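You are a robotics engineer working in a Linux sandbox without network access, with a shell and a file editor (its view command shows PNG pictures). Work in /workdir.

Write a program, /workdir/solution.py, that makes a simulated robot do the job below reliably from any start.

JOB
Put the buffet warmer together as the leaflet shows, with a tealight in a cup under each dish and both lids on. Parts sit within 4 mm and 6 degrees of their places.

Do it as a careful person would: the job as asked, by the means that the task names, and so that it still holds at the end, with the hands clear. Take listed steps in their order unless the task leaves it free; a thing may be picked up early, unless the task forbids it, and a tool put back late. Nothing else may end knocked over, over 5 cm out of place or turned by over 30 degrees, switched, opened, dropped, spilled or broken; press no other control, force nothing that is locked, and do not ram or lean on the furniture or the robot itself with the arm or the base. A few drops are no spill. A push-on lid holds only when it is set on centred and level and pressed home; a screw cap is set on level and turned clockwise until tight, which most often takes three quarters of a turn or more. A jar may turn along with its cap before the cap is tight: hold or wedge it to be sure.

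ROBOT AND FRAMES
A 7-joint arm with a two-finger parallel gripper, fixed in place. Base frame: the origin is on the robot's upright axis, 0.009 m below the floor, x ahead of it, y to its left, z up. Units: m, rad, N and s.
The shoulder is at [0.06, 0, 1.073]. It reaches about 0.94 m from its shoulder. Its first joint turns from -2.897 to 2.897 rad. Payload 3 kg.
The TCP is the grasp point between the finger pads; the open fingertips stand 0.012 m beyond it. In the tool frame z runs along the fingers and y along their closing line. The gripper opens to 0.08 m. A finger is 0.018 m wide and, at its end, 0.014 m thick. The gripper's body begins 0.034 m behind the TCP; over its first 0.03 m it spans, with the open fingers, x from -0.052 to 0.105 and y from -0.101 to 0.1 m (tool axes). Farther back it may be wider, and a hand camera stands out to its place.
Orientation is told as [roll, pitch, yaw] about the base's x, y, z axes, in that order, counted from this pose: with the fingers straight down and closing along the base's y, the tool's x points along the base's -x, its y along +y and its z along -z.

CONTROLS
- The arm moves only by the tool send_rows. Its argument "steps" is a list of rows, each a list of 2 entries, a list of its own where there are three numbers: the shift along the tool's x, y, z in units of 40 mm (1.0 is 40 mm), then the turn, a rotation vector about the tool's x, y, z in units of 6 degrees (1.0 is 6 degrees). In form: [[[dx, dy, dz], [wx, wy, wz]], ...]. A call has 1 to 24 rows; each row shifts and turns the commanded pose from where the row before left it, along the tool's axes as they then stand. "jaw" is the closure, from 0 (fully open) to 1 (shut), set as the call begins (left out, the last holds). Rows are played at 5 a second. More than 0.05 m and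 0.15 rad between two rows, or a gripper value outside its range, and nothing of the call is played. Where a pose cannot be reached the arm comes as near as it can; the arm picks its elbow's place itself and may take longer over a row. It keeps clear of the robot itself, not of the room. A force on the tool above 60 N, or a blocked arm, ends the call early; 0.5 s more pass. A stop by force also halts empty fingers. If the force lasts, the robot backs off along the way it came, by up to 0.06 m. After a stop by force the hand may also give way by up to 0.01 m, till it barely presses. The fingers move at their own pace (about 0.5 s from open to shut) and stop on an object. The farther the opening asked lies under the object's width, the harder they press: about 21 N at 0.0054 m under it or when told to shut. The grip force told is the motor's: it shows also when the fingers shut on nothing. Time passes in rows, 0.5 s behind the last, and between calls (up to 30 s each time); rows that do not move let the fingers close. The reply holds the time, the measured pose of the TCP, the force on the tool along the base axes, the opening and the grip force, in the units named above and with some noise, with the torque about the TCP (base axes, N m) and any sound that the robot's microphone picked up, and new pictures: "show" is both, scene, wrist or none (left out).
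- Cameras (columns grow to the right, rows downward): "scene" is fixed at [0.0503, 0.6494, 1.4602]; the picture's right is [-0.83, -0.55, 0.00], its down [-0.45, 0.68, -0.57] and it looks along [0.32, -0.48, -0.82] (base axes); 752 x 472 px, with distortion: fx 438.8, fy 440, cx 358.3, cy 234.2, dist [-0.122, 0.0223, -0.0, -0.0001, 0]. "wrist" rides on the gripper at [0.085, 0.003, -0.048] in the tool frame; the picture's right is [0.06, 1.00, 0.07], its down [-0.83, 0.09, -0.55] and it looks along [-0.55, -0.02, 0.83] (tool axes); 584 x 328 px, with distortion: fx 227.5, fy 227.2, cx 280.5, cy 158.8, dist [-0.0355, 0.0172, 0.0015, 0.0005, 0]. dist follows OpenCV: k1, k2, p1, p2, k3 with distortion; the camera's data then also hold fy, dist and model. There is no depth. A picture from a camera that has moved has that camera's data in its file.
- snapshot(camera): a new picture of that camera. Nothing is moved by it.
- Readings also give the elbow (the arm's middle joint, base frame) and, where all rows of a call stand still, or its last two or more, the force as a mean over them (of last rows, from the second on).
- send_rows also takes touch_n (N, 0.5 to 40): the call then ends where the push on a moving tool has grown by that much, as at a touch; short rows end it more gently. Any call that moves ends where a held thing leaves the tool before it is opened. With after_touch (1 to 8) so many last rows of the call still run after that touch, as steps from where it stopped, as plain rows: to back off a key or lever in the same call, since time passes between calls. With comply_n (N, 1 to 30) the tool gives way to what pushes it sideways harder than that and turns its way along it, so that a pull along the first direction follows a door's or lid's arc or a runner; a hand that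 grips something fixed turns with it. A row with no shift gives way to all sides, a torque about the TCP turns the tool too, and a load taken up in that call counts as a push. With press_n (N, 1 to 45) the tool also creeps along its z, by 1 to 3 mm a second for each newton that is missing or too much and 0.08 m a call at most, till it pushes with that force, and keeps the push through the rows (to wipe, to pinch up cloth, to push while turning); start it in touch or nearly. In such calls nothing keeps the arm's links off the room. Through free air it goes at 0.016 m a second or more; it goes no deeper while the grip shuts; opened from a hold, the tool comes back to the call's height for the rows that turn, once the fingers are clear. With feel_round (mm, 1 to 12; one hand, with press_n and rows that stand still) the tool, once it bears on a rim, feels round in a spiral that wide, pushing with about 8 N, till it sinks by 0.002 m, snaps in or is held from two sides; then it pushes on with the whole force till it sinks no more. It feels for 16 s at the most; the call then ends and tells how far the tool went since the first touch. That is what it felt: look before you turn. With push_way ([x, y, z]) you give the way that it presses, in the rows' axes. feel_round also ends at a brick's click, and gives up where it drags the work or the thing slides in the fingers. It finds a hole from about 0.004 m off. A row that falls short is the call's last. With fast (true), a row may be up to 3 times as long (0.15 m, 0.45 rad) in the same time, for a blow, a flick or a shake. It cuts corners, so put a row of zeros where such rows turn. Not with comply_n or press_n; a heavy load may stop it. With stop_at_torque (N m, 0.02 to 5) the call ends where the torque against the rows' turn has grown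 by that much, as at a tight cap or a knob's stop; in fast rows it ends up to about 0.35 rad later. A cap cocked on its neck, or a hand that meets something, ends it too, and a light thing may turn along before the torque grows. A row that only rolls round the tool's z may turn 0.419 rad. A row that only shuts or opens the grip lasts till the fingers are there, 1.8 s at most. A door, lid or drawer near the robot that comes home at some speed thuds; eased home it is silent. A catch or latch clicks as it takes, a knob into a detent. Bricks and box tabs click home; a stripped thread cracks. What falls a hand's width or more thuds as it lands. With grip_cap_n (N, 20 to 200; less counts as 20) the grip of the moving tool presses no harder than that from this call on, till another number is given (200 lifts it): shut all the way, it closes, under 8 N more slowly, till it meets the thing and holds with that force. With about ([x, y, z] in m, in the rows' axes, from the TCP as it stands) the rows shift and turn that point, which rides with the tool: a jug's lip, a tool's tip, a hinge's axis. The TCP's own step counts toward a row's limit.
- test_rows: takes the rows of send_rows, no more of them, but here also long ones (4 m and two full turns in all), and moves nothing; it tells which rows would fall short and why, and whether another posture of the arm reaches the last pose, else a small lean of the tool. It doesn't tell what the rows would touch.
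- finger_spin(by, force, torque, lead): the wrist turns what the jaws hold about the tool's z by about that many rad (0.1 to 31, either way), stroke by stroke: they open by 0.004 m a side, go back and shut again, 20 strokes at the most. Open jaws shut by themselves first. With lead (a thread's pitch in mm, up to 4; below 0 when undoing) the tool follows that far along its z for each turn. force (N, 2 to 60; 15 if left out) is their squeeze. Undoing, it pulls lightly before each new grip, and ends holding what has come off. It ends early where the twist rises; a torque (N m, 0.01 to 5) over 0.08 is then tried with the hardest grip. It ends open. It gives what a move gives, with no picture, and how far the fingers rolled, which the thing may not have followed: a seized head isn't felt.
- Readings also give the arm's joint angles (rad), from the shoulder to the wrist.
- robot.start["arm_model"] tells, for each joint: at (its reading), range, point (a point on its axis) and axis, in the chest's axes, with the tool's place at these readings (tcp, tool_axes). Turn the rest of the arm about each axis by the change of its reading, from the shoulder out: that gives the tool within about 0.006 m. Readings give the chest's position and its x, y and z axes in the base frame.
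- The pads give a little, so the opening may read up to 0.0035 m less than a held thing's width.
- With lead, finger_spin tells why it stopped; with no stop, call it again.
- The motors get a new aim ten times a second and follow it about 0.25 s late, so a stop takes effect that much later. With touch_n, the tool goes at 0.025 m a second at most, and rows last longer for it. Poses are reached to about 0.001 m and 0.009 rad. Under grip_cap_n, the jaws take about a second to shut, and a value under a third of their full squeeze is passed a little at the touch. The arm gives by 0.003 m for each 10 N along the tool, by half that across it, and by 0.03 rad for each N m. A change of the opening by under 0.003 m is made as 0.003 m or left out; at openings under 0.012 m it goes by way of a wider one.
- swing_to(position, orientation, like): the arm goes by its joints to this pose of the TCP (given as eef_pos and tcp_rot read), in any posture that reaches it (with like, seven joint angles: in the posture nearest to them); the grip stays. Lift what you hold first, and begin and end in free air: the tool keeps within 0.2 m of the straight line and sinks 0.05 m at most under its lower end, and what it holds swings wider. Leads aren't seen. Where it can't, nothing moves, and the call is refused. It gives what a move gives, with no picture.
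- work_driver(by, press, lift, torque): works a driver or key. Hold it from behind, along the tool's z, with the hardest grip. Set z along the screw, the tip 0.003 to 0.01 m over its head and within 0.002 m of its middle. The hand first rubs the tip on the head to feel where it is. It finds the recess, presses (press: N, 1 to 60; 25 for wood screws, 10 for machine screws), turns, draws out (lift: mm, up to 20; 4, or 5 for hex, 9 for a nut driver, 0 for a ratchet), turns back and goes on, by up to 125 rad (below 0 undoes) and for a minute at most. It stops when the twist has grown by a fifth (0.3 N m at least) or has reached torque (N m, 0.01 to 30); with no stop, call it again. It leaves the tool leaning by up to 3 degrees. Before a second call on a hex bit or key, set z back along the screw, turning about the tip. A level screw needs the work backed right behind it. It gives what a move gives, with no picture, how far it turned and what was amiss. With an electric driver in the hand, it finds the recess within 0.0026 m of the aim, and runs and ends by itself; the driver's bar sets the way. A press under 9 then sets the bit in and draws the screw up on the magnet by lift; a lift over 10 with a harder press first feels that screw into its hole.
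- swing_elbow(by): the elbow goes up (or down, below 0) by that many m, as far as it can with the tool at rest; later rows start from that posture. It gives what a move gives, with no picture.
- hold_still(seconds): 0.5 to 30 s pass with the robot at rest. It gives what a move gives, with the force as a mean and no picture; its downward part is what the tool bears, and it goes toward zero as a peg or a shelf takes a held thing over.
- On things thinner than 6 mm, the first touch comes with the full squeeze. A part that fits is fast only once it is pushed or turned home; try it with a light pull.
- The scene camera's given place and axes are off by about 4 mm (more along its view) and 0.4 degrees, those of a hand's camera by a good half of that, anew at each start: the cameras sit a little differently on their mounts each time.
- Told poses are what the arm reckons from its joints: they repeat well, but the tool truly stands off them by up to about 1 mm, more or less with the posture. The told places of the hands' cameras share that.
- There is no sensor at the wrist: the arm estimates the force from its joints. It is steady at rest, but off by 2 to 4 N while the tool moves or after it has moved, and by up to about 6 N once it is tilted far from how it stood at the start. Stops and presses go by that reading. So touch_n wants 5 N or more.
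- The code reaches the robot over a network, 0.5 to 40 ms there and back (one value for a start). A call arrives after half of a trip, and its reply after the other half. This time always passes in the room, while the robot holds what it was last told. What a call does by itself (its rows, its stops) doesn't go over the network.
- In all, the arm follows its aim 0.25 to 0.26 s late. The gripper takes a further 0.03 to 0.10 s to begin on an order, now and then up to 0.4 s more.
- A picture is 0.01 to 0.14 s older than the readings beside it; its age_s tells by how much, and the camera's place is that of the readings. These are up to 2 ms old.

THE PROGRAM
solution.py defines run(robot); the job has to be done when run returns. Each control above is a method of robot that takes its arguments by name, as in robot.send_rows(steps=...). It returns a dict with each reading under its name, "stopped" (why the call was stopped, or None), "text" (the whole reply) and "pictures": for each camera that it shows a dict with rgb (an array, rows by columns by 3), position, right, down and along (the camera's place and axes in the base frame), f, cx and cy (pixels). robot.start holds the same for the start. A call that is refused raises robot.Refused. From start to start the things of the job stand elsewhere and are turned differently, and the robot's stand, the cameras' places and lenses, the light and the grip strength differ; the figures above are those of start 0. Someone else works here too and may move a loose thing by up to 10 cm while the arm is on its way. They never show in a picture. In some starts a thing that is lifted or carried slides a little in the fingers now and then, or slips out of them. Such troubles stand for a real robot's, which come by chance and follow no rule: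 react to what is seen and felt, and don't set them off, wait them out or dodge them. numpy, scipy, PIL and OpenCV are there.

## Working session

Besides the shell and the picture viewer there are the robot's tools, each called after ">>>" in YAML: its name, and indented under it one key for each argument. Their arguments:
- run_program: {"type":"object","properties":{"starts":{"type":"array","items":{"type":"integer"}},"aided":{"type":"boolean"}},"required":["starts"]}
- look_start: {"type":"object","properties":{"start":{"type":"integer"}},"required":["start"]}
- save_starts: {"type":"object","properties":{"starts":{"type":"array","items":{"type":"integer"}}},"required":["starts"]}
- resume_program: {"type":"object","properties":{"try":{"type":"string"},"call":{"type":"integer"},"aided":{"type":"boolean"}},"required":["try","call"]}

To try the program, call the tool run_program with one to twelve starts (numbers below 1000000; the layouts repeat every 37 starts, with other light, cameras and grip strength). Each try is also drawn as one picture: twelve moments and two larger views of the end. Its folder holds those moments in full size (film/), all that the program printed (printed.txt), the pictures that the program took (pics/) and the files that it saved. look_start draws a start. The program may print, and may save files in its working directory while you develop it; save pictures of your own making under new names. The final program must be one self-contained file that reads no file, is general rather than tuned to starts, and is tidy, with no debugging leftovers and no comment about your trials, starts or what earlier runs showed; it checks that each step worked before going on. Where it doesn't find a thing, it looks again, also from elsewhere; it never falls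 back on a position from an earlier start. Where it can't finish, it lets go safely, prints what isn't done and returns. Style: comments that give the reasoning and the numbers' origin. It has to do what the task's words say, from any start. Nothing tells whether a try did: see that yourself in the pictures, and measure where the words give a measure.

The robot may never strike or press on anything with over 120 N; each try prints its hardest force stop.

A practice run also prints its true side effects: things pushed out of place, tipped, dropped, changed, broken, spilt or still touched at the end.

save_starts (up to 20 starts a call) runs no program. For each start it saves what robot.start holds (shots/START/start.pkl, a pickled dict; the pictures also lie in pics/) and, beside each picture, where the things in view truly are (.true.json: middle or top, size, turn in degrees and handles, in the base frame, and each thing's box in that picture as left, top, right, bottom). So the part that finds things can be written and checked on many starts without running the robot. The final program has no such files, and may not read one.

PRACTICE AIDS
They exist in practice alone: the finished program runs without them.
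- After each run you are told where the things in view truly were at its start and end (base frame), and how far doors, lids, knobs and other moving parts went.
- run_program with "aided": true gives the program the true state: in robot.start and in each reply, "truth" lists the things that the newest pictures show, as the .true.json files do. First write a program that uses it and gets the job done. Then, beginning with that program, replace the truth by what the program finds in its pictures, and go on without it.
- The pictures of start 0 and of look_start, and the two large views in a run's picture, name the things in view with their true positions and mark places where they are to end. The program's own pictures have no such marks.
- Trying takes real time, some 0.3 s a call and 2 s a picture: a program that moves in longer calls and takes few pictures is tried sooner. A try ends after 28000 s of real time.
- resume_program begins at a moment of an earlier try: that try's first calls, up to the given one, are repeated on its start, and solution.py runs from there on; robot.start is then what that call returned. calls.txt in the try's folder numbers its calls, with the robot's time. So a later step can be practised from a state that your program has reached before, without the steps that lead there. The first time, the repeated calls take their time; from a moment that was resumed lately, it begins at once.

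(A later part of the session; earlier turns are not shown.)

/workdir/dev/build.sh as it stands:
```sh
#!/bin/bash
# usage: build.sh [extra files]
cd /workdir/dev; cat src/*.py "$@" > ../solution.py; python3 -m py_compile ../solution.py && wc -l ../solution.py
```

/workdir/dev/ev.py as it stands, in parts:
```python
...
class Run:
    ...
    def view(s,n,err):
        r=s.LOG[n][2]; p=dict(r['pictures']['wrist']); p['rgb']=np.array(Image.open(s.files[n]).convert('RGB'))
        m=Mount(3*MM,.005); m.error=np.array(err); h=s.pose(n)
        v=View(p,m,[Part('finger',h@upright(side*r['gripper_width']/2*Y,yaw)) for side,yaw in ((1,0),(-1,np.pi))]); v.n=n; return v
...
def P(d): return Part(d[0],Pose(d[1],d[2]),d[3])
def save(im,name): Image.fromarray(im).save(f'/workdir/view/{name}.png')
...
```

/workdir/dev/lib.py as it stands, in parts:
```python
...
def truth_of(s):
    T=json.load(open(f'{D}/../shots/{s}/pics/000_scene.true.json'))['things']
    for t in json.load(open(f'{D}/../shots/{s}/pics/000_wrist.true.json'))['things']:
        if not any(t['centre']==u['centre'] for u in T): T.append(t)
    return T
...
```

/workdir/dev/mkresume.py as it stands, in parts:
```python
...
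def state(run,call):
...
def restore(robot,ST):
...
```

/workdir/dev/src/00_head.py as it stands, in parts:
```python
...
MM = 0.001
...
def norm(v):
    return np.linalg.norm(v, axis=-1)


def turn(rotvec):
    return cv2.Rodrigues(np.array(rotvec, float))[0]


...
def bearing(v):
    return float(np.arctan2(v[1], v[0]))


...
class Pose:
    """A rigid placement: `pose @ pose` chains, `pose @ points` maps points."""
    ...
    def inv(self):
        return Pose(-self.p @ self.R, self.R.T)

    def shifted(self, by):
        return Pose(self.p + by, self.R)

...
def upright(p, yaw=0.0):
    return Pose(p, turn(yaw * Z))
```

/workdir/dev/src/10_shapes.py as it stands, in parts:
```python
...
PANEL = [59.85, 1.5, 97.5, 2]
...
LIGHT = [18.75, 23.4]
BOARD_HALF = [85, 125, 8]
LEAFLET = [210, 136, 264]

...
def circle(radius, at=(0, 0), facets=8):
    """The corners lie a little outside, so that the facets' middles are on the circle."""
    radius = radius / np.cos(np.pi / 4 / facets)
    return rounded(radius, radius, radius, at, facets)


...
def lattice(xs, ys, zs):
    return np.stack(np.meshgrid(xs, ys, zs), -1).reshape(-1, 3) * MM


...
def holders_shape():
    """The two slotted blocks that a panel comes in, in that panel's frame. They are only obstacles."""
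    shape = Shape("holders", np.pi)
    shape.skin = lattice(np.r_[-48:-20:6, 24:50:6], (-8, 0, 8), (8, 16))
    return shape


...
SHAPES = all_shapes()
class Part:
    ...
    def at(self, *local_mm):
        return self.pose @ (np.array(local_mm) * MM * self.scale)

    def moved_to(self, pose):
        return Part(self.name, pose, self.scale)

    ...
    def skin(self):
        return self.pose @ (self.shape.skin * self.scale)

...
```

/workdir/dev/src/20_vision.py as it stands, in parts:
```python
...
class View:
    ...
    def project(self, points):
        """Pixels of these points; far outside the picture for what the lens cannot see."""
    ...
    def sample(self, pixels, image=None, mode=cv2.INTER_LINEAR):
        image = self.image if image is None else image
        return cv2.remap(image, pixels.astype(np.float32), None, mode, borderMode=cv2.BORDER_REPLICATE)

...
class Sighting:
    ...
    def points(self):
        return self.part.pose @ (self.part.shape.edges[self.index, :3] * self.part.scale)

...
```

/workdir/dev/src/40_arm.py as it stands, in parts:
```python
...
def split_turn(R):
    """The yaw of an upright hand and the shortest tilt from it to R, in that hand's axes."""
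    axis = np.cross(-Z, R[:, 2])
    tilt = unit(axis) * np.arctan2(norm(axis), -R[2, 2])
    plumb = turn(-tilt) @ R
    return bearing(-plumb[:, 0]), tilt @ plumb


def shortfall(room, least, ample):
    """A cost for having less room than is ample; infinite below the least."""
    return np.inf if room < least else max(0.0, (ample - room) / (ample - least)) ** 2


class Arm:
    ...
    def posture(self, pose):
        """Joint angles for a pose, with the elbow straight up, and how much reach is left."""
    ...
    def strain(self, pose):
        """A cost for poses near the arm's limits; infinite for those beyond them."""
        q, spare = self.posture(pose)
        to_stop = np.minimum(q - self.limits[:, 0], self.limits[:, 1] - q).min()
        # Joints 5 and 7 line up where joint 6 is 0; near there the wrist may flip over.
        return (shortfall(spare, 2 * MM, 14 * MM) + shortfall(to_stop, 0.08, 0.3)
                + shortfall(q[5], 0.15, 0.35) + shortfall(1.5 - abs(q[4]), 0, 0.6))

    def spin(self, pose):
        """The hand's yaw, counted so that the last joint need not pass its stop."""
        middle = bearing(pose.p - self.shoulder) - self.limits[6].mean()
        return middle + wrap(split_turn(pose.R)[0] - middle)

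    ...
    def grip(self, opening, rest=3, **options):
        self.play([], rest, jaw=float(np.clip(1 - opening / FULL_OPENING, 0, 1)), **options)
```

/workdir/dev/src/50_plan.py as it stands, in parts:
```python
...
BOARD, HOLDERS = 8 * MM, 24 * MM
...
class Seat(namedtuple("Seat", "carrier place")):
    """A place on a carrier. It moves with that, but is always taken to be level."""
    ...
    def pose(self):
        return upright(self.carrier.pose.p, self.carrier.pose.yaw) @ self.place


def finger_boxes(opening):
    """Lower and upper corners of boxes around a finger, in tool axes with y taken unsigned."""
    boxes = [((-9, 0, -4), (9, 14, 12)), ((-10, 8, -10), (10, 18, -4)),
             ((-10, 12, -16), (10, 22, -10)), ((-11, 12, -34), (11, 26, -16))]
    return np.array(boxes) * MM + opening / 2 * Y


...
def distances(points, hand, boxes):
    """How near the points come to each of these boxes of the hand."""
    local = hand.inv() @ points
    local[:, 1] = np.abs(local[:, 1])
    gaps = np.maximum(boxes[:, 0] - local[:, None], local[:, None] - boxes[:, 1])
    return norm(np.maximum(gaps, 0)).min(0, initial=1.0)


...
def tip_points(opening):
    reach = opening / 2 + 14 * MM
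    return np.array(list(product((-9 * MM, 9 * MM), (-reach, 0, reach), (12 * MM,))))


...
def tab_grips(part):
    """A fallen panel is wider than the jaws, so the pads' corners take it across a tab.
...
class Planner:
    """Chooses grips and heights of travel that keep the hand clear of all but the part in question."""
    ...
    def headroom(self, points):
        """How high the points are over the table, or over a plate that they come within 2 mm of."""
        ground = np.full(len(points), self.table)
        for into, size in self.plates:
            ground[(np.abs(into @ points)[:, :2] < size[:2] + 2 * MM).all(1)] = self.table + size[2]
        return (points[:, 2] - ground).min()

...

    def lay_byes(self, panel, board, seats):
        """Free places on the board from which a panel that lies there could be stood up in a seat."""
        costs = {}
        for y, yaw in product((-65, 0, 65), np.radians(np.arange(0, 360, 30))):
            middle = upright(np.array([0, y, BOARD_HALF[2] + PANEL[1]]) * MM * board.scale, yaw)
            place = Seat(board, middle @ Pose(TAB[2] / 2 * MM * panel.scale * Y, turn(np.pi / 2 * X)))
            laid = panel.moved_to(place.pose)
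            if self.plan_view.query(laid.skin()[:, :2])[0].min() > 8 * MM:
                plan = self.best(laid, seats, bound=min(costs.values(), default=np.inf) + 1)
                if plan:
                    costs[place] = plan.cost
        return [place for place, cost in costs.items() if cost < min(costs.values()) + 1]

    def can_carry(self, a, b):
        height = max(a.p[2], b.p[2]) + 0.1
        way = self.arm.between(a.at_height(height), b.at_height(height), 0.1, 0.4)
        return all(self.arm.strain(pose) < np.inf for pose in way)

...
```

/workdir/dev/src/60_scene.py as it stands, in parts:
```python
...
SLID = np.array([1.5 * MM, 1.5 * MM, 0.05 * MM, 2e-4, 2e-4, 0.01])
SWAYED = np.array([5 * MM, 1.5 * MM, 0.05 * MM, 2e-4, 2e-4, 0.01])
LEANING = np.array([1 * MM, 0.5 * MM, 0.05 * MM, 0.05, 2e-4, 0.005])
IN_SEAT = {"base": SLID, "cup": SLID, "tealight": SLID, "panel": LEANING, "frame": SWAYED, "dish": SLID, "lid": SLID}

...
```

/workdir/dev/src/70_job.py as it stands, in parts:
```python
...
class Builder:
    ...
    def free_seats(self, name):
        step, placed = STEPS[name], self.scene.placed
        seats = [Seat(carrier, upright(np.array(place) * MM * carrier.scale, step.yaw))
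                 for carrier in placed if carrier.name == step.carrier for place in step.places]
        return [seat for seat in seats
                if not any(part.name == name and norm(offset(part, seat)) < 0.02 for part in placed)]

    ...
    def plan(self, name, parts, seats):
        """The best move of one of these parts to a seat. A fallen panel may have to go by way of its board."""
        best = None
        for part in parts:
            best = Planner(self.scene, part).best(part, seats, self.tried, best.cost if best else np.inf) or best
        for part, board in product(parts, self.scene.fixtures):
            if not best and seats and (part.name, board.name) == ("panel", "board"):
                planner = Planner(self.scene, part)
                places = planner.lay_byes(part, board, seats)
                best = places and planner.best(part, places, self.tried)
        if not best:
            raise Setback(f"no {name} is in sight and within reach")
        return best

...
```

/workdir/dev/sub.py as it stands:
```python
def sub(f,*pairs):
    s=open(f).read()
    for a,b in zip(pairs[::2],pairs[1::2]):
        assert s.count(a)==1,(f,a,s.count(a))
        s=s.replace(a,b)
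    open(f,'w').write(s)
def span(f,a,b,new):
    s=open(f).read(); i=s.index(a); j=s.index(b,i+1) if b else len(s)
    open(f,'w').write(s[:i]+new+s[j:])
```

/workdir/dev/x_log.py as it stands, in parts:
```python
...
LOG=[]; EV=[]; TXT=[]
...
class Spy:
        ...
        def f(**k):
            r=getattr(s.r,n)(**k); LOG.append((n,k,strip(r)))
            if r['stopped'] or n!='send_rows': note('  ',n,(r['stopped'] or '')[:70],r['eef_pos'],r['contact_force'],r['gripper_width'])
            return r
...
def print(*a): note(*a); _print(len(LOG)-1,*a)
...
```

```bash
cd /workdir/dev; cat mkresume.py; cat t11.py; cat ev.py; cat crops.py; cat sub.py; sed -n '/^19[0-9]/,$p' ../runs/014_start11/notes.txt | head -40; sed -n 200,212p ../runs/014_start11/calls.txt | cut -c1-200
```

```text
# usage: mkresume.py RUN CALL [extra python appended in the hook]  -> x_resume.py ; state is that of the last event at or before CALL
from ev import *
import base64,zlib
def state(run,call):
    R=Run(run); e=R.EV[0]; ns=sorted(R.files)[1:12]; V=[R.view(n,e[5]) for n in ns]
    Sc=Scene(None); Sc.add(P(e[2])); Sc.loose=[P(d) for d in e[4]]; Sc.scale=Sc.base.scale; Sc.table=Sc.base.pose.p[2]
    Sc.find_fixtures(Sc.whole_table(V)); parts=[e[2]]+e[4]; spot=None
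    for v in R.EV:
        if v[0] in('track','hand') and v[1][-1]<=call: parts=[v[3]]+v[4]; spot=None
        if v[0]=='stock' and v[1]-1<=call: parts=v[3]+v[4]; spot=v[2][0]
    start={k:v for k,v in R.LOG[0][2].items() if k not in('truth','text')}
    return dict(start=start,parts=parts,fixtures=[(p.name,p.pose.p,p.pose.R,p.scale) for p in Sc.fixtures],error=e[5],table=Sc.table,spot=spot)
RESTORE='''
def restore(robot,ST):
    now=robot.start; robot.start=ST['start']; b=Builder(robot); b.arm.take(now); s=b.scene
    mk=lambda d:Part(d[0],Pose(d[1],d[2]),d[3])
    for d in sorted(ST['parts'],key=lambda d:d[0]!='base'): s.add(mk(d))
    s.fixtures=[mk(d) for d in ST['fixtures']]; s.mount.error=ST['error']; s.table=ST['table']; s.scale=s.base.scale
    for name in STEPS:
        for p in list(s.loose):
            if p.name==name: b.accept(p)
    b.spot=s.base.middle() if ST['spot'] is None else ST['spot']
    return b
'''
exec(RESTORE)
if __name__=='__main__':
    ST=state(sys.argv[1],int(sys.argv[2]))
    open('x_resume.py','w').write('\nimport base64,zlib\nST=pickle.loads(zlib.decompress(base64.b64decode(%r)))\n'%base64.b64encode(zlib.compress(pickle.dumps(ST)))+RESTORE+'''
def run(robot):
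    spy=Spy(robot); b=restore(spy,ST); s=b.scene
    EV.append(('survey',[0],dump(s.base),dump(s.base),[dump(q) for q in s.loose],s.mount.error))
    try: hook(b); judge(spy)
    except Exception: _print(traceback.format_exc()[-700:])
    pickle.dump((LOG,EV),open('log.pkl','wb')); open('notes.txt','w').write('\\n'.join(TXT)+'\\n')
def upto(b,last,most=5):
    global MOST_SETBACKS; MOST_SETBACKS=most
    old=b.lacking; names=list(STEPS)[:list(STEPS).index(last)+1]
    b.lacking=lambda:{k:v for k,v in old().items() if k in names}
    b.build(); b.withdraw()
''')
from mkresume import *
import time,types
R=Run('014_start11'); print([e[1] for e in R.EV if e[0]=='stock'])
ST=state('014_start11',206); b=restore(types.SimpleNamespace(start=R.LOG[206][2]),ST); s=b.scene
V=[R.view(n,ST['error']) for n in R.files if 205<n<216][:4]
t=time.time(); vol=Volume(V,upright(b.spot).at_height(s.table),(.22,.22)); print([p.name for p in s.review(V,b.spot,SEEN)]); s.search_table(vol); s.search_fallen(vol,True); print(time.time()-t)
for p in s.loose:
    if p.name=='panel': print(p.middle(),np.degrees(p.pose.tilt),support(p,V,s.parts),(p.skin()[:,2].min()-s.table)*1000)
flat=s.loose[-1]
for k in range(2):
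    t=time.time()
    try:
        pl=b.plan('panel',[flat],b.free_seats('panel')); h=flat.pose@pl.grip.hand; print(pl.cost,pl.seat.carrier.name,pl.grip.hand.p*1000,np.degrees(split_turn(h.R)[1]),b.arm.posture(h),b.arm.posture(pl.seat.pose@pl.grip.hand))
    except Setback as e: print(e)
    print(time.time()-t); s.loose=[p for p in s.loose if p.name!='panel' or p is flat]
from lib import *
from PIL import Image
class Run:
    def __init__(s,run):
        s.dir=f'/workdir/runs/{run}'; s.LOG,s.EV=pickle.load(open(s.dir+'/log.pkl','rb'))
        s.files=dict(zip([n for n,l in enumerate(s.LOG) if 'wrist' in l[2]['pictures']],sorted(glob.glob(s.dir+'/pics/*_wrist.png'),key=lambda f:int(os.path.basename(f).split('_')[0]))))
    def pose(s,n):
        r=s.LOG[n][2]; return Pose(r['eef_pos'],Rotation.from_euler('xyz',r['tcp_rot']).as_matrix()@DOWN)
    def view(s,n,err):
        r=s.LOG[n][2]; p=dict(r['pictures']['wrist']); p['rgb']=np.array(Image.open(s.files[n]).convert('RGB'))
        m=Mount(3*MM,.005); m.error=np.array(err); h=s.pose(n)
        v=View(p,m,[Part('finger',h@upright(side*r['gripper_width']/2*Y,yaw)) for side,yaw in ((1,0),(-1,np.pi))]); v.n=n; return v
    def event(s,kind,n,name=None):
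        return [e for e in s.EV if e[0]==kind and e[1][-1]==n and (name is None or e[2][0]==name)][0]
    def truth(s,n,p):
        T=[t for t in (s.LOG[n][2].get('truth') or []) if NAMES.get(t['name'])==p.name]
        return min(T,key=lambda t:norm(t['centre']-p.middle())) if T else None
if os.path.exists('/workdir/view/ev.png'): os.remove('/workdir/view/ev.png')
def P(d): return Part(d[0],Pose(d[1],d[2]),d[3])
def save(im,name): Image.fromarray(im).save(f'/workdir/view/{name}.png')
if __name__=='__main__':
    ims=[]
    for a in sys.argv[1:]:
        run,kind,n,*nm=a.split(':'); R=Run(run); e=R.event(kind,int(n),*nm); p=P(e[3]); O=[P(d) for d in e[4]]
        for m in e[1]: ims.append(draw(R.view(m,e[5]),[p],O,k=1.5))
    if len(ims)%2: ims.append(ims[0]*0)
    save(np.vstack([np.hstack(ims[i:i+2]) for i in range(0,len(ims),2)]),'ev')
from ev import *
def crops(run,name,ns,size=70,k=4):
    R=Run(run); e=[e for e in R.EV if e[0] in('track','survey')][0]; out=[]
    for n in ns:
        if n not in R.files: continue
        v=R.view(n,e[5])
        for t in R.LOG[n][2]['truth']:
            if NAMES.get(t['name'])==name and norm(t['centre']-v.pose.p)<.27:
                c=v.project(np.array(t['centre']))
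                if v.inside(c,size/2):
                    im=cv2.resize(cv2.getRectSubPix(v.rgb,(size,size),tuple(c)),None,fx=k,fy=k,interpolation=cv2.INTER_CUBIC)
                    cv2.putText(im,'%d t%d'%(n,t['tilt']),(3,14),0,.5,(255,255,0)); out.append(im)
    return out
def sheet(ims,w=6):
    while len(ims)%w: ims.append(ims[0]*0)
    save(np.vstack([np.hstack(ims[i:i+w]) for i in range(0,len(ims),w)]),'ev')
if __name__=='__main__':
    ims=crops(sys.argv[1],sys.argv[2],range(int(sys.argv[3]),int(sys.argv[4])),60,4); print(len(ims)); sheet(ims[:18])
def sub(f,*pairs):
    s=open(f).read()
    for a,b in zip(pairs[::2],pairs[1::2]):
        assert s.count(a)==1,(f,a,s.count(a))
        s=s.replace(a,b)
    open(f,'w').write(s)
def span(f,a,b,new):
    s=open(f).read(); i=s.index(a); j=s.index(b,i+1) if b else len(s)
    open(f,'w').write(s[:i]+new+s[j:])
192 track panel 2 0.92 [0.0, 0.0, -0.0] err [0.2, 0.2, -0.2] tilt 0.2/0
192 PICK panel cost 0.19 [0.0, 0.0, 86.8] lean [0. 0. 0.] q [ 0.53  0.73  0.    1.62 -0.    0.8   1.16]
196 track panel 1 0.80 [0.3, -0.6, 0.0] err [0.5, -0.4, -0.2] tilt 0.2/0
200   held 0.0029 31.1 [ 1.031  0.845 -0.613  1.595  0.576  0.895  0.833]
202   in hand panel 0.67 [0.6, 0.4, -0.3] [ 0.1 -0.2  0. ] foot [0.4, 0.3, -0.3] 0.0029 err [-0.1, 0.2, 0.1] tilt 0.6/0 before err [0.1, -0.4, -0.2] tilt 0.5/0
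204    send_rows stopped in row 6: the held thing left the tool; the commanded pose is  [0.6206, 0.3614, 0.9571] [0.3, -0.6, 1.1] 0.0
204 Setback: the part slipped out of the fingers.
206 STOCK
215 track panel 4 0.12 [0.0, 0.0, 0.0] err [7.1, 66.6, 120.3] tilt 0.5/4
238 stock: missing ['panel']
238 Setback: a panel has not been found.
240 STOCK
271 stock: missing ['panel']
271 Setback: a panel has not been found.
273 STOCK
305 stock: missing ['panel']
305 Setback: a panel has not been found.
307 STOCK
339 stock: missing ['panel']
339 Setback: a panel has not been found.
341 STOCK
372 stock: missing ['panel']
372 Setback: a panel has not been found.
374 STOCK
406 stock: missing ['panel']
406 Setback: a panel has not been found.
408 STOCK
439 stock: missing ['panel']
439 Setback: a panel has not been found.
441 STOCK
473 stock: missing ['panel']
473 Setback: a panel has not been found.
475 STOCK
507 stock: missing ['panel']
507 Setback: a panel has not been found.
509 STOCK
540 stock: missing ['panel']
540 Setback: a panel has not been found.
540 Stopped, because there were too many setbacks. Not done: 2 x panel, 1 x frame, 2 x dish, 2 x lid.
543 c -0,-0,z16 -1,0,z16|t 0,0,z24 -1,0,z24|p 118,-20,z62t4 89,135,z1t90|f -11,-174,z14|d -359,-68,z33 -389,-210,z33|l -212,-205,z24 -212,-26,z24
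200 374.1 s send_rows
201 375.9 s send_rows
202 376.8 s send_rows
203 378.6 s send_rows
204 380.1 s send_rows
205 381.2 s send_rows
206 382.8 s send_rows
207 383.9 s send_rows
208 386.3 s send_rows
209 387.2 s send_rows
210 389.8 s send_rows
211 390.8 s send_rows
212 394.1 s send_rows
```

```bash
cd /workdir/dev; python3 - <<'E'
from sub import *
sub('src/60_scene.py','''IN_SEAT = {"base": SLID, "cup": SLID, "tealight": SLID, "panel": LEANING, "frame": SWAYED, "dish": SLID, "lid": SLID}''','''IN_SEAT = {**dict.fromkeys(SHAPES, SLID), "panel": LEANING, "frame": SWAYED}''')
E
python3 t11.py; python3 mkresume.py 014_start11 206; echo "def hook(b): upto(b,'panel')" > h_panel.py; ./build.sh x_log.py x_resume.py h_panel.py
```

```text
[150, 207, 241, 274, 308, 342, 375, 409, 442, 476, 510]
['panel']
4.955605983734131
[0.6134 0.2954 0.8033] 4.584870444926063 0.8944055839483458 7.635121402893352
[0.6983 0.4276 0.7427] 90.31534161953894 0.9841230244440945 -1.3838600178548432
no panel is in sight and within reach
0.2144942283630371
4.338023704727525 base [-33.4773  10.2    106.2011] [ 0.0536 -0.3153  0.    ] (array([ 0.6289,  0.9515,  0.    ,  1.4572, -0.0008,  0.7274, -0.0717]), np.float64(0.085582422694775)) (array([ 1.4314,  1.1301,  0.    ,  1.2116, -1.0961,  2.0106, -0.6919]), np.float64(0.04884776838311389))
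0.18345379829406738
1820 ../solution.py
```

>>> resume_program:
  try: "014_start11"
  call: 206
  aided: true

```text
start 11: the program ran to its end; ended at 596 s after 111 calls; force stops 0; side effects: none; picture: runs/015_start11/film.png
truly, at the start (base frame, m): warmer base middle [0.455, 0.475, 0.755], turned -44.0 degrees; top frame middle [0.326, 0.357, 0.756], turned 146.0 degrees; side panel middle [0.616, 0.298, 0.803], turned 138.0 degrees; burner cup middle [0.481, 0.235, 0.757], turned -78.0 degrees; tealight middle [0.588, 0.268, 0.761], turned -121.0 degrees; small steel dish middle [0.109, 0.715, 0.775], turned -135.0 degrees; small steel lid middle [0.12, 0.514, 0.766], turned -49.0 degrees; side panel middle [0.656, 0.347, 0.803], turned -36.0 degrees; burner cup middle [0.721, 0.229, 0.749], turned -170.0 degrees; tealight middle [0.61, 0.135, 0.753], turned -21.0 degrees; small steel dish middle [-0.011, 0.633, 0.775], turned 103.0 degrees; small steel lid middle [0.244, 0.642, 0.766], turned 142.0 degrees; slotted board middle [0.583, 0.262, 0.753], turned -42.0 degrees
truly, at the end (base frame, m): warmer base middle [0.454, 0.476, 0.755], turned -45.0 degrees; top frame middle [0.326, 0.357, 0.756], turned 146.0 degrees; side panel middle [0.54, 0.392, 0.804], turned -134.0 degrees; burner cup middle [0.494, 0.437, 0.758], turned -62.0 degrees; tealight middle [0.495, 0.436, 0.766], turned -81.0 degrees; small steel dish middle [0.109, 0.715, 0.775], turned -135.0 degrees; small steel lid middle [0.12, 0.514, 0.766], turned -49.0 degrees; side panel middle [0.699, 0.427, 0.743], turned -50.0 degrees; burner cup middle [0.414, 0.515, 0.758], turned 148.0 degrees; tealight middle [0.414, 0.515, 0.766], turned 19.0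 degrees; small steel dish middle [-0.011, 0.633, 0.775], turned 103.0 degrees; small steel lid middle [0.244, 0.642, 0.766], turned 142.0 degrees; slotted board middle [0.583, 0.262, 0.753], turned -42.0 degrees; buffet warmer leaflet middle [0.58, 0.743, 0.874], turned -24.0 degrees
68 Setback: no panel is in sight and within reach.
78 Setback: no panel is in sight and within reach.
89 Setback: no panel is in sight and within reach.
100 Setback: no panel is in sight and within reach.
111 Setback: no panel is in sight and within reach.
Traceback (most recent call last):
  File "solution.py", line 1812, in run
    try: hook(b); judge(spy)
         ~~~~^^^
  File "solution.py", line 1820, in hook
    def hook(b): upto(b,'panel')
                 ~~~~^^^^^^^^^^^
  File "solution.py", line 1819, in upto
    b.build(); b.withdraw()
    ~~~~~~~^^
  File "solution.py", line 1705, in build
    raise Setback("there were too many setbacks")
<run_path>.Setback: there were too many setbacks
```

```bash
cd /workdir/dev; cat ../runs/015_start11/notes.txt | cut -c1-220; cat > t12.py <<'E'
from mkresume import *
import time,types
ST=state('014_start11',206)
R=Run('015_start11'); e=[e for e in R.EV if e[0]=='stock'][-1]; ST['parts']=e[3]+e[4]
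b=restore(types.SimpleNamespace(start=R.LOG[-1][2]),ST); s=b.scene
flat=[p for p in s.loose if p.name=='panel'][0]
pl=Planner(s,flat); print((flat.skin()[:,2].min()-s.table)*1000)
def terms(self,hand,opening,fingers_up=0):
    near = self.points[norm(self.points - hand @ (-0.1 * Z)) < 0.17]
    return np.array([(self.arm.spin(hand) - bearing(hand.p - self.arm.shoulder)), 1000*self.headroom(hand @ tip_points(opening)),1000*((hand @ self.hull)[:, 2].min() - self.table - BOARD),1000*distances(near, hand, self.body).min(),1000*distances(near, hand.shifted(fingers_up * Z), finger_boxes(opening)).min(),self.arm.strain(hand)]).round(1)
seat=b.free_seats('panel')[0]
for hand,w,c in tab_grips(flat):
    h=flat.pose@hand
    print(np.degrees(split_turn(h.R)[1][1]).round(),terms(pl,h,.027),*[terms(pl,seat.pose@upright((0,0,0),y)@hand,.03,.007) for y in (0,np.pi)])
E
python3 t12.py
```

```text
  0   seat cup [0.2, -0.3, 0.3] tilt 0.6 yaw 64.1
  0   seat cup [0.3, -0.2, 0.3] tilt 0.8 yaw -1.4
  0   seat tealight [0.3, -0.3, 0.4] tilt 0.5 yaw -87.2
  0   seat tealight [0.7, -1.2, 0.2] tilt 0.4 yaw 28.7
  2 STOCK
 11 track panel 4 0.07 [0.0, 0.0, 0.0] err [7.1, 66.6, 120.3] tilt 0.5/4
 11 stock: missing [] [('panel', 'err [-0.6, 0.4, -0.1] tilt 90.2/90')] 5s
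 17 track panel 2 0.91 [-0.0, -0.0, 0.0] err [0.3, 0.3, 0.4] tilt 4.4/4
 17 PICK panel cost 0.24 [0.0, 0.0, 79.9] lean [0. 0. 0.] q [0.49 0.55 0.   1.98 0.05 0.53 1.18] ('base', 0)
 21 track panel 1 0.80 [0.3, 0.2, 0.0] err [0.6, 0.5, 0.4] tilt 4.4/4
 24   held 0.0029 31.2 [ 1.14   0.7   -0.677  1.937  0.728  0.681  0.747]
 26   in hand panel 0.67 [-0.2, 0.3, -0.0] [0.1 0.3 0. ] foot [0.3, 0.2, -0.0] 0.0029 err [-0.2, 0.8, 0.1] tilt 4.3/4 before err [-0.4, 0.6, 0.0] tilt 4.4/4
 29   in hand panel 0.7 [-0.5, 0.0, 0.2] [-0.  -0.2  0. ] foot [-0.8, 0.1, 0.2] 0.0029 err [-0.4, 0.0, -0.1] tilt 0.5/1 before err [-0.8, -0.4, 0.1] tilt 0.4/1
 29 track base 1 0.89 [0.2, 0.2, 0.0] err [-0.3, 0.7, 0.2] tilt 0.1/0
 32   down True [0.1, 0.2, -0.1] [1.5 0.7 3.2]
 41 track panel 2 0.87 [-0.0, 0.0, 0.0] err [-0.4, 0.3, 0.4] tilt 2.4/2
 41   seat panel [-0.0, 1.9, 0.1] tilt 2.4 yaw -0.1
 46 track panel 2 0.82 [-0.0, -0.2, 0.3] err [-0.2, 0.2, 0.7] tilt 2.3/2
 46 PICK panel cost 0.08 [0.0, 0.0, 79.9] lean [0. 0. 0.] q [ 0.67  0.56  0.    1.94  0.06  0.65 -0.17] None
 50 track panel 1 0.76 [-0.3, -0.2, 0.0] err [-0.5, -0.0, 0.7] tilt 2.3/2
 58   held 0.0029 30.7 [ 1.086  0.613 -0.428  1.927  0.445  0.695 -0.415]
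 68 track panel 2 0.93 [0.4, 0.1, -1.1] err [0.4, 0.1, 0.2] tilt 0.2/0
 68 Setback: no panel is in sight and within reach.
 70 STOCK
 78 stock: missing [] [] 1s
 78 Setback: no panel is in sight and within reach.
 80 STOCK
 89 stock: missing [] [] 1s
 89 Setback: no panel is in sight and within reach.
 91 STOCK
100 stock: missing [] [] 1s
100 Setback: no panel is in sight and within reach.
102 STOCK
111 stock: missing [] [] 1s
111 Setback: no panel is in sight and within reach.
-1.1830138441558669
50.0 [ 3.2 -1.4 -6.6  0.   2.1  inf] [ 1.3 90.3 74.3 64.8 76.1  0. ] [ -1.9  90.3  74.3  42.6 136.9   inf]
45.0 [ 3.2 -1.4 -0.4  0.   3.6  inf] [ 1.3 89.9 62.7 41.3 76.2  0. ] [ -1.9  89.9  62.7  30.9 119.5   inf]
40.0 [ 3.2 -1.4  5.6  0.   6.5  inf] [ 1.3 89.5 51.4 34.9 76.4  0.1] [ -1.9  89.5  51.4  19.8 119.1   inf]
35.0 [ 3.2 -1.4 11.6  0.   8.9  0.1] [ 1.3 89.5 40.7 28.6 77.   0.2] [-1.9 89.5 40.7 11.6 78.2  inf]
30.0 [ 3.2 -1.4 17.4  0.  10.5  0. ] [ 1.3 90.1 31.  22.4 78.2  0.3] [-1.9 90.1 31.   6.1 78.7  inf]
0.0 [ 3.2 -1.4 36.3  0.  16.9  0. ] [  1.3  98.3 -10.9   0.   74.3   inf] [ -1.9  98.3 -10.9   0.   86.4   inf]
-20.0 [ 3.2 -1.4 16.  26.5 16.5  0.1] [  1.3  99.9 -27.1   0.   60.4   inf] [ -1.9  99.9 -27.1   0.   78.6   inf]
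-40.0 [  3.2  -1.4 -24.3  38.4  18.    inf] [  1.3 101.9 -27.6   0.   50.5   inf] [ -1.9 101.9 -27.6   0.   65.    inf]
-50.0 [  0.1  -1.4 -47.5   0.    2.1   inf] [ -1.8  90.3 105.   77.1  76.1   0. ] [  1.3  90.3 105.   92.  136.9   0. ]
-45.0 [  0.1  -1.4 -36.6   0.    3.6   inf] [-1.8 89.9 98.5 70.6 76.2  0. ] [  1.3  89.9  98.5  86.9 119.5   0. ]
-40.0 [  0.1  -1.4 -25.4   0.    6.5   inf] [-1.8 89.5 92.1 64.1 76.4  0.1] [  1.3  89.5  92.1  82.4 119.1   0. ]
-35.0 [  0.1  -1.4 -15.1   0.    8.9   0.1] [-1.8 89.5 85.9 57.9 77.   0.2] [ 1.3 89.5 85.9 77.3 78.2  0. ]
-30.0 [ 0.1 -1.4 -5.   0.  10.5  0. ] [-1.8 90.1 80.4 52.2 78.2  0.3] [ 1.3 90.1 80.4 71.8 78.7  0. ]
-0.0 [ 0.1 -1.4 36.3  0.  16.9  0. ] [-1.8 98.3 54.8  0.  74.3  inf] [ 1.3 98.3 54.8 12.1 86.4  0.1]
20.0 [ 0.1 -1.4 28.8 19.9 16.5  0.1] [-1.8 99.9 25.6  0.  60.4  inf] [ 1.3 99.9 25.6  0.  78.6  0.6]
40.0 [ 0.1 -1.4  6.2 24.7 18.   inf] [ -1.8 101.9  -0.3   0.   50.5   inf] [  1.3 101.9  -0.3   0.   65.    inf]
50.0 [ 3.3 -1.5 -6.7  0.   0.   inf] [ 1.3 90.3 74.3 64.7 76.1  0. ] [  -1.9   90.3   74.3 1000.  1000.     inf]
45.0 [ 3.3 -1.5 -0.6  0.   0.   inf] [ 1.3 89.9 62.7 41.5 76.2  0.1] [ -1.9  89.9  62.7  45.2 124.7   inf]
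40.0 [ 3.3 -1.5  5.5  2.8  0.   inf] [ 1.3 89.5 51.4 35.1 76.4  0.2] [ -1.9  89.5  51.4  39.  122.7   inf]
35.0 [ 3.3 -1.5 11.4  5.8  0.   0.7] [ 1.3 89.5 40.7 28.8 77.   0.3] [-1.9 89.5 40.7 32.4 78.3  inf]
30.0 [ 3.3 -1.5 17.2  8.6  0.   0. ] [ 1.3 90.1 31.  22.7 78.2  0.4] [-1.9 90.1 31.  22.7 78.8  inf]
0.0 [ 3.3 -1.6 36.2 10.8  3.9  0. ] [  1.3  98.3 -10.9   0.   74.3   inf] [ -1.8  98.3 -10.9   5.5  86.4   inf]
-20.0 [ 3.3 -1.5 15.8 28.6  7.8  0.8] [  1.3  99.9 -27.1   0.   60.4   inf] [ -1.9  99.9 -27.1   0.   78.6   inf]
-40.0 [  3.3  -1.5 -24.5  38.1   9.3   inf] [  1.3 101.9 -27.6   0.   50.5   inf] [ -1.9 101.9 -27.6   0.   65.1   inf]
-50.0 [  0.2  -1.5 -47.7   0.    0.    inf] [ -1.8  90.3 105.   77.   76.1   0. ] [   1.3   90.3  105.  1000.  1000.     0. ]
-45.0 [  0.2  -1.5 -36.7   0.    0.    inf] [-1.8 89.9 98.5 70.5 76.2  0.1] [  1.3  89.9  98.5  64.8 124.7   0. ]
-40.0 [  0.2  -1.5 -25.6   0.6   0.    0.7] [-1.8 89.5 92.1 64.  76.4  0.2] [  1.3  89.5  92.1  59.4 122.7   0. ]
-35.0 [  0.2  -1.5 -15.3   0.    0.    0.1] [-1.8 89.5 85.9 57.8 77.   0.3] [ 1.3 89.5 85.9 55.7 78.3  0. ]
-30.0 [ 0.2 -1.5 -5.2  0.   0.   0. ] [-1.8 90.1 80.4 52.2 78.2  0.4] [ 1.3 90.1 80.4 51.1 78.8  0. ]
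-0.0 [ 0.2 -1.6 36.2 10.8  3.9  0. ] [-1.8 98.3 54.8  0.  74.3  inf] [ 1.3 98.3 54.8 14.1 86.4  1.2]
20.0 [ 0.2 -1.5 28.7 28.6  7.8  0.8] [-1.8 99.9 25.6  0.  60.4  inf] [ 1.3 99.9 25.6  0.  78.6  inf]
40.0 [ 0.2 -1.5  6.  38.1  9.3  inf] [ -1.8 101.9  -0.3   0.   50.5   inf] [  1.3 101.9  -0.3   0.   65.1   inf]
```

```bash
cd /workdir/dev; ls ../runs | tr '\n' ' '; grep -l "/1[0-9][0-9]" ../runs/*/notes.txt; grep -H "t1[0-9][0-9]" ../runs/*/printed.txt | cut -c1-250; cat lib.py; grep -H "slipped" ../runs/01[1-4]*/printed.txt
```

```text
002_start1 003_start6 004_start9 005_start9 006_start0 006_start10 006_start3 006_start4 006_start7 006_start8 007_start9 008_start0 008_start9 009_start7 009_start9 010_start0 010_start7 010_start9 011_start0 011_start9 012_start10 012_start16 012_start17 012_start19 012_start2 012_start4 012_start5 012_start8 013_start38 013_start40 013_start43 013_start44 013_start46 013_start48 013_start49 013_start50 013_start51 013_start52 013_start55 013_start56 014_start1 014_start11 014_start12 014_start13 014_start18 014_start19 014_start3 014_start4 014_start6 014_start7 014_start8 014_start9 015_start11 ../runs/012_start19/notes.txt
../runs/012_start19/printed.txt:515 c 1,-1,z17 0,0,z17|t 1,0,z25 1,-0,z25t180|p 194,102,z15t101 168,68,z17t107|f 20,-176,z15|d -378,-166,z33 -159,-37,z33|l -321,-38,z25 -196,-191,z25
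import glob,types,sys,os
S=types.ModuleType('S'); sys.modules['S']=S
D=os.path.dirname(os.path.abspath(__file__))
for f in sorted(glob.glob(D+'/src/*.py')): exec(compile(open(f).read(),f,'exec'),S.__dict__)
from S import *
from vis import tile,gam,rect,tool
import pickle,json
def draw(view,parts,others=None,k=2,g=.7,match=True,crop=None):
    im=cv2.resize(gam(view.rgb,g),None,fx=k,fy=k,interpolation=cv2.INTER_CUBIC)
    P=[]
    for s in sight(parts,[view],parts if others is None else others):
        px=view.project(s.points()); s.match(2.5); P.append(px)
        for p,m,u in zip(px,s.miss,s.sure):
            col=(0,255,0) if abs(m)<.4 and u>.3 else (255,255,0) if abs(m)<.9 and u>.3 else (255,0,0) if u>.3 else (0,100,255)
            cv2.circle(im,tuple(np.round(((p+.5)*k-.5)*16).astype(int)),14,col,-1,cv2.LINE_AA,4)
    if crop and P:
        c=(np.vstack(P).mean(0)*k).astype(int); x=np.clip(c[0]-crop[0]//2,0,im.shape[1]-crop[0]); y=np.clip(c[1]-crop[1]//2,0,im.shape[0]-crop[1]); im=im[y:y+crop[1],x:x+crop[0]]
    return im
NAMES={'warmer base':'base','top frame':'frame','side panel':'panel','burner cup':'cup','tealight':'tealight','small steel dish':'dish','small steel lid':'lid'}
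def truth_parts(T):
    sc=[t['size'][0]/.28 for t in T if t['name']=='top frame'][0]
    return [Part(NAMES[t['name']],upright([*t['centre'][:2],t['foot_top_z'][0]],np.radians(t['yaw'])),sc) for t in T if t['name'] in NAMES]
def truth_of(s):
    T=json.load(open(f'{D}/../shots/{s}/pics/000_scene.true.json'))['things']
    for t in json.load(open(f'{D}/../shots/{s}/pics/000_wrist.true.json'))['things']:
        if not any(t['centre']==u['centre'] for u in T): T.append(t)
    return T
np.set_printoptions(suppress=True,linewidth=200,precision=4)
def tilted(T,P):
    B=[t for t in T if t['name']=='slotted board']
    for t,p in zip([t for t in T if t['name'] in NAMES],P):
        if t['tilt']>8 and p.name in('cup','tealight'):
            c=np.mean([q.pose.p for q in P if q.name=='panel'],0); b=[q for q in P if q.name=='base'][0]
            d=b.pose.R[:,0]*np.sign((p.pose.p-c)@b.pose.R[:,0]); R=turn(np.cross(Z,d)*np.radians(t['tilt']))
            p.pose=Pose(t['centre']-R@Z*t['size'][2]/2,R)
    return P
../runs/011_start9/printed.txt:189 Setback: the part slipped out of the fingers.
../runs/012_start17/printed.txt:36 Setback: the part slipped out of the fingers.
../runs/012_start17/printed.txt:98 Setback: the part slipped out of the fingers.
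../runs/012_start19/printed.txt:143 Setback: the part slipped out of the fingers.
../runs/012_start5/printed.txt:33 Setback: the part slipped out of the fingers.
../runs/012_start5/printed.txt:111 Setback: the part slipped out of the fingers.
../runs/014_start11/printed.txt:204 Setback: the part slipped out of the fingers.
../runs/014_start19/printed.txt:116 Setback: the part slipped out of the fingers.
../runs/014_start6/printed.txt:470 Setback: the part slipped out of the fingers.
```

View /workdir/runs/015_start11/film.png

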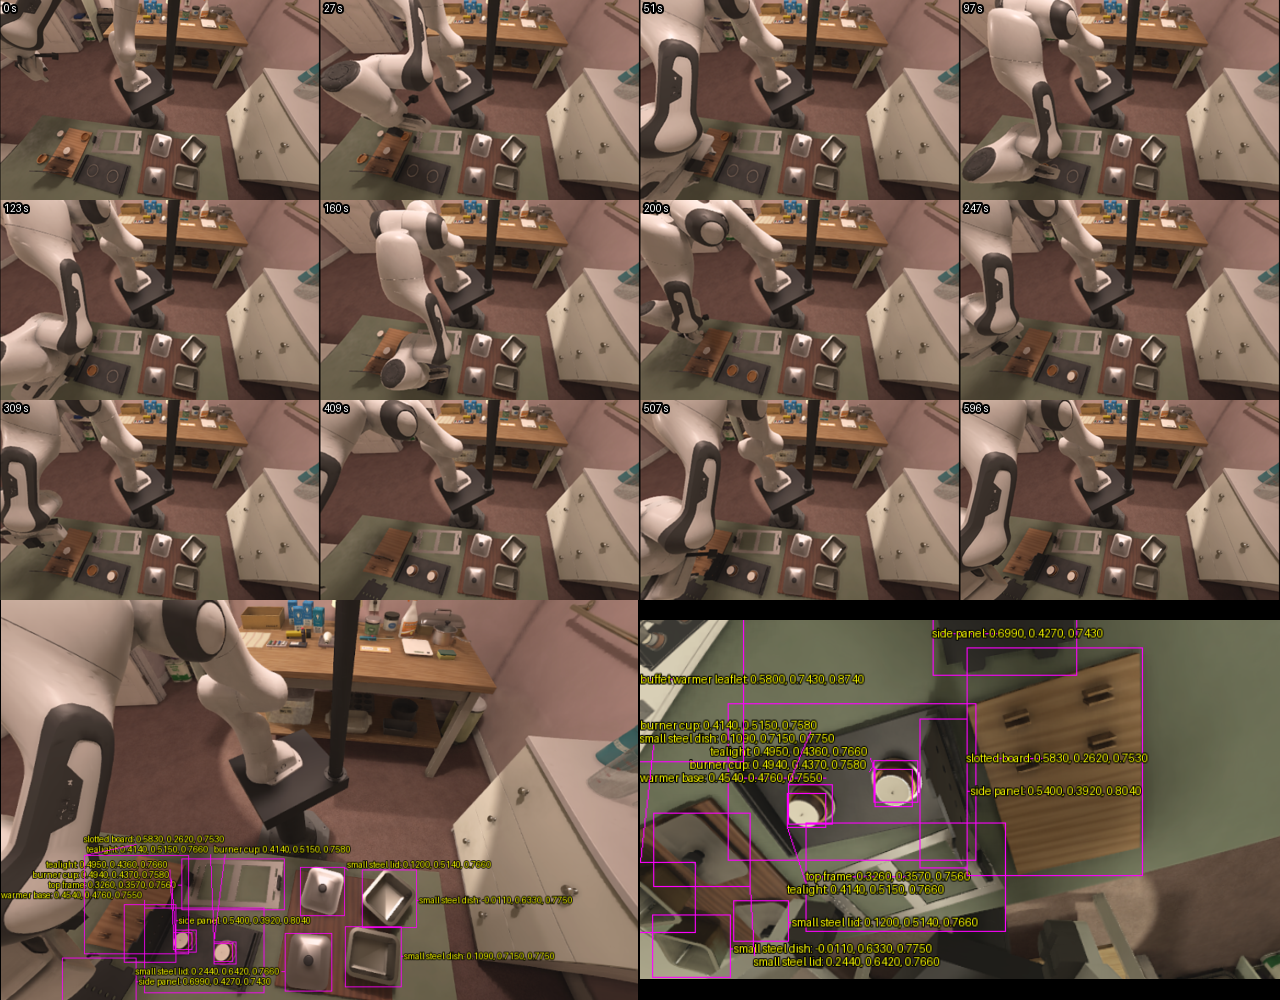

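```bash
cd /workdir/dev; python3 - <<'E'
from sub import *
span('src/50_plan.py','    def lay_byes(','    def can_carry','''    def lay_byes(self, panel, holders, seats):
        """The best ways to lay a panel across the empty holders, to stand it up in a seat from there."""
        base, costs = seats[0].carrier, {}
        top = np.mean([holder.at(0, 0, HOLDER[3] + PANEL[1]) for holder in holders], 0)
        for yaw in np.radians(np.arange(0, 360, 15)):
            pose = upright(top, yaw) @ Pose(PANEL[2] / 2 * MM * panel.scale * Y, turn(np.pi / 2 * X))
            plan = self.best(panel.moved_to(pose), seats, bound=min(costs.values(), default=np.inf) + 1)
            if plan:
                costs[Seat(base, base.pose.inv() @ pose)] = plan.cost
        return [place for place, cost in costs.items() if cost < min(costs.values()) + 1]

''')
sub('src/10_shapes.py','BOARD_HALF = [85, 125, 8]','BOARD_HALF = [85, 125, 8]\nHOLDER = [36, 12, 8, 16]',
'lattice(np.r_[-48:-20:6, 24:50:6], (-8, 0, 8), (8, 16))','''lattice(np.outer((-1, 1), HOLDER[0] + np.linspace(-1, 1, 5) * HOLDER[1]),
                         (-HOLDER[2], 0, HOLDER[2]), (HOLDER[3] / 2, HOLDER[3]))''')
span('src/70_job.py','        for part, board in product','        if not best:','''        holders = [fixture for fixture in self.scene.fixtures if fixture.name == "holders"]
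        for part in parts:
            if not best and name == "panel" and seats and len(holders) == 2:
                planner = Planner(self.scene, part)
                places = planner.lay_byes(part, holders, seats)
                best = places and planner.best(part, places, self.tried)
''')
sub('src/40_arm.py','''                + shortfall(q[5], 0.15, 0.35) + shortfall(1.5 - abs(q[4]), 0, 0.6))''','''                + shortfall(q[5], 0.15, 0.35) + shortfall(1.5 - abs(q[4]), 0, 0.6)
                + shortfall(-pose.R[2, 2], 0.3, 0.55))''')
E
cat >> t12.py <<'E'
t=time.time(); pl=b.plan('panel',[flat],b.free_seats('panel')); h=flat.pose@pl.grip.hand; print(pl.cost,pl.seat.pose.p,pl.grip.hand.p*1000,np.degrees(split_turn(h.R)[1]),b.arm.posture(h),b.arm.posture(pl.seat.pose@pl.grip.hand),time.time()-t)
flat.pose=pl.seat.pose
t=time.time(); pl=b.plan('panel',[flat],b.free_seats('panel')); h=flat.pose@pl.grip.hand; print(pl.cost,pl.seat.pose.p,pl.grip.hand.p*1000,np.degrees(split_turn(h.R)[1]),b.arm.posture(h),b.arm.posture(pl.seat.pose@pl.grip.hand),time.time()-t)
v=R.view(sorted(R.files)[-1],ST['error']); im=cv2.resize(gam(v.rgb,.7),None,fx=2,fy=2,interpolation=cv2.INTER_CUBIC)
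ims=[]
for n in sorted(R.files)[-4:]:
    v=R.view(n,ST['error']); im=cv2.resize(gam(v.rgb,.7),None,fx=3,fy=3,interpolation=cv2.INTER_CUBIC)
    px=v.project(np.vstack([f.skin() for f in s.fixtures if f.name=='holders']))
    for p in px: cv2.circle(im,tuple(((p+.5)*3-.5).astype(int)),1,(0,255,0),-1)
    ims.append(cv2.getRectSubPix(im,(500,400),tuple(px.mean(0)*3)))
save(np.vstack([np.hstack(ims[:2]),np.hstack(ims[2:])]),'ev')
E
python3 t12.py | tail -3
```

```text
40.0 [ 0.2 -1.5  6.  38.1  9.3  inf] [ -1.8 101.9  -0.3   0.   50.5   inf] [  1.3 101.9  -0.3   0.   65.1   inf]
3.680897859415554 [0.636  0.3706 0.7672] [-33.4773  12.5545 103.0931] [-0.1443 19.7575 -0.    ] (array([ 0.6344,  1.2593,  0.    ,  0.8109, -0.0207,  1.4156, -0.061 ]), np.float64(0.010517909145850934)) (array([ 0.521 ,  0.7013,  0.    ,  1.8215, -0.4088,  0.8398, -0.7411]), np.float64(0.1572280739940478)) 3.9877521991729736
2.1915111134027487 [0.3688 0.5604 0.7509] [-33.4773  13.0923 102.768 ] [  0.0333 -30.0637  -0.    ] (array([ 0.4119,  0.6316,  0.    ,  2.0079,  1.0884,  0.5445, -2.1248]), np.float64(0.2010881070812266)) (array([ 1.3523,  0.8354,  0.    ,  1.5002, -0.8239,  1.5565, -0.6577]), np.float64(0.09301505037883218)) 0.1661548614501953
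```

View /workdir/view/ev.png

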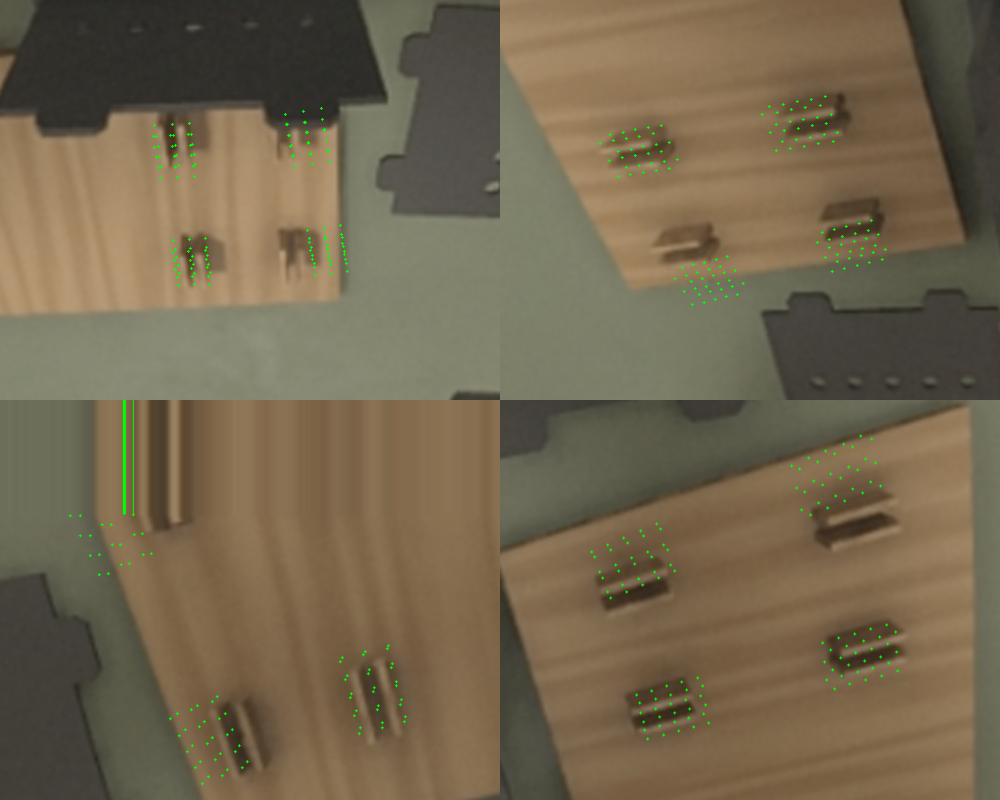

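```bash
cd /workdir/dev; cat > t13.py <<'E'
from mkresume import *
for st in range(20):
    T=truth_of(st); sc=[t['size'][0]/.28 for t in T if t['name']=='top frame'][0]
    B=[t for t in T if t['name']=='slotted board']
    if not B: continue
    B=B[0]; b=upright([*B['centre'][:2],B['foot_top_z'][0]],np.radians(B['yaw']))
    print(st,(np.array(B['size'])/sc*1000).round(1),[((b.inv()@t['centre']/sc*1000).round().tolist(),t['yaw']-B['yaw'],t['tilt']) for t in T if t['name']=='side panel'],[(b.inv()@t['centre']/sc*1000).round() for t in T if t['name']=='warmer base'])
ST=state('014_start11',206); R=Run('015_start11'); B=P([f for f in ST['fixtures'] if f[0]=='board'][0]); ims=[]
for n in sorted(R.files)[-4:]:
  v=R.view(n,ST['error'])
  g=np.arange(-80,80,.33); G=np.dstack([*np.meshgrid(g,np.arange(-125,125,.33)),np.full((758,485),24.)])
  im=gam(v.sample(v.project(B.pose@(G*MM*B.scale)),v.rgb,cv2.INTER_CUBIC),.7)
  for x in range(-80,80,20):
    for y in range(-120,125,20): cv2.circle(im,(int((x+80)/.33),int((y+125)/.33)),1+(x==0 or y==0),(0,255,0),-1)
  ims.append(im)
save(np.hstack([ims[0],ims[1],ims[3]]),'ev')
E
python3 t13.py
```

```text
3 [169.6 249.9  24.1] [([13.0, 54.0, 62.0], 203.0, 0), ([0.0, 101.0, 62.0], 180.0, 0)] [array([-270.,   87.,   13.])]
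8 [169.7 250.8  23.8] [([4.0, 62.0, 62.0], 176.0, 0), ([-8.0, 117.0, 62.0], 181.0, 0)] [array([-240.,  134.,   13.])]
10 [170.2 249.8  23.7] [([-11.0, 20.0, 62.0], 192.0, 0), ([-0.0, 100.0, 62.0], 21.0, 0)] [array([-275.,   97.,   13.])]
11 [169.4 249.6  24.3] [([0.0, 50.0, 62.0], 180.0, 0), ([-3.0, 114.0, 62.0], 6.0, 0)] [array([-241.,   74.,   13.])]
13 [169.3 249.1  24.5] [([0.0, 50.0, 63.0], -31.0, 0), ([6.0, 114.0, 63.0], 184.0, 0)] [array([-298.,   40.,   14.])]
14 [169.9 250.1  23.7] [([0.0, 50.0, 63.0], 180.0, 0), ([-0.0, 100.0, 63.0], 180.0, 0)] [array([-251.,   44.,   13.])]
15 [170.3 250.2  24.5] [([-16.0, 41.0, 62.0], 179.0, 0), ([3.0, 113.0, 62.0], 186.0, 0)] [array([-281.,   -6.,   13.])]
18 [169.7 249.8  23.9] [([3.0, 25.0, 62.0], 167.0, 0), ([10.0, 95.0, 62.0], 152.0, 0)] [array([-291.,   49.,   14.])]
```

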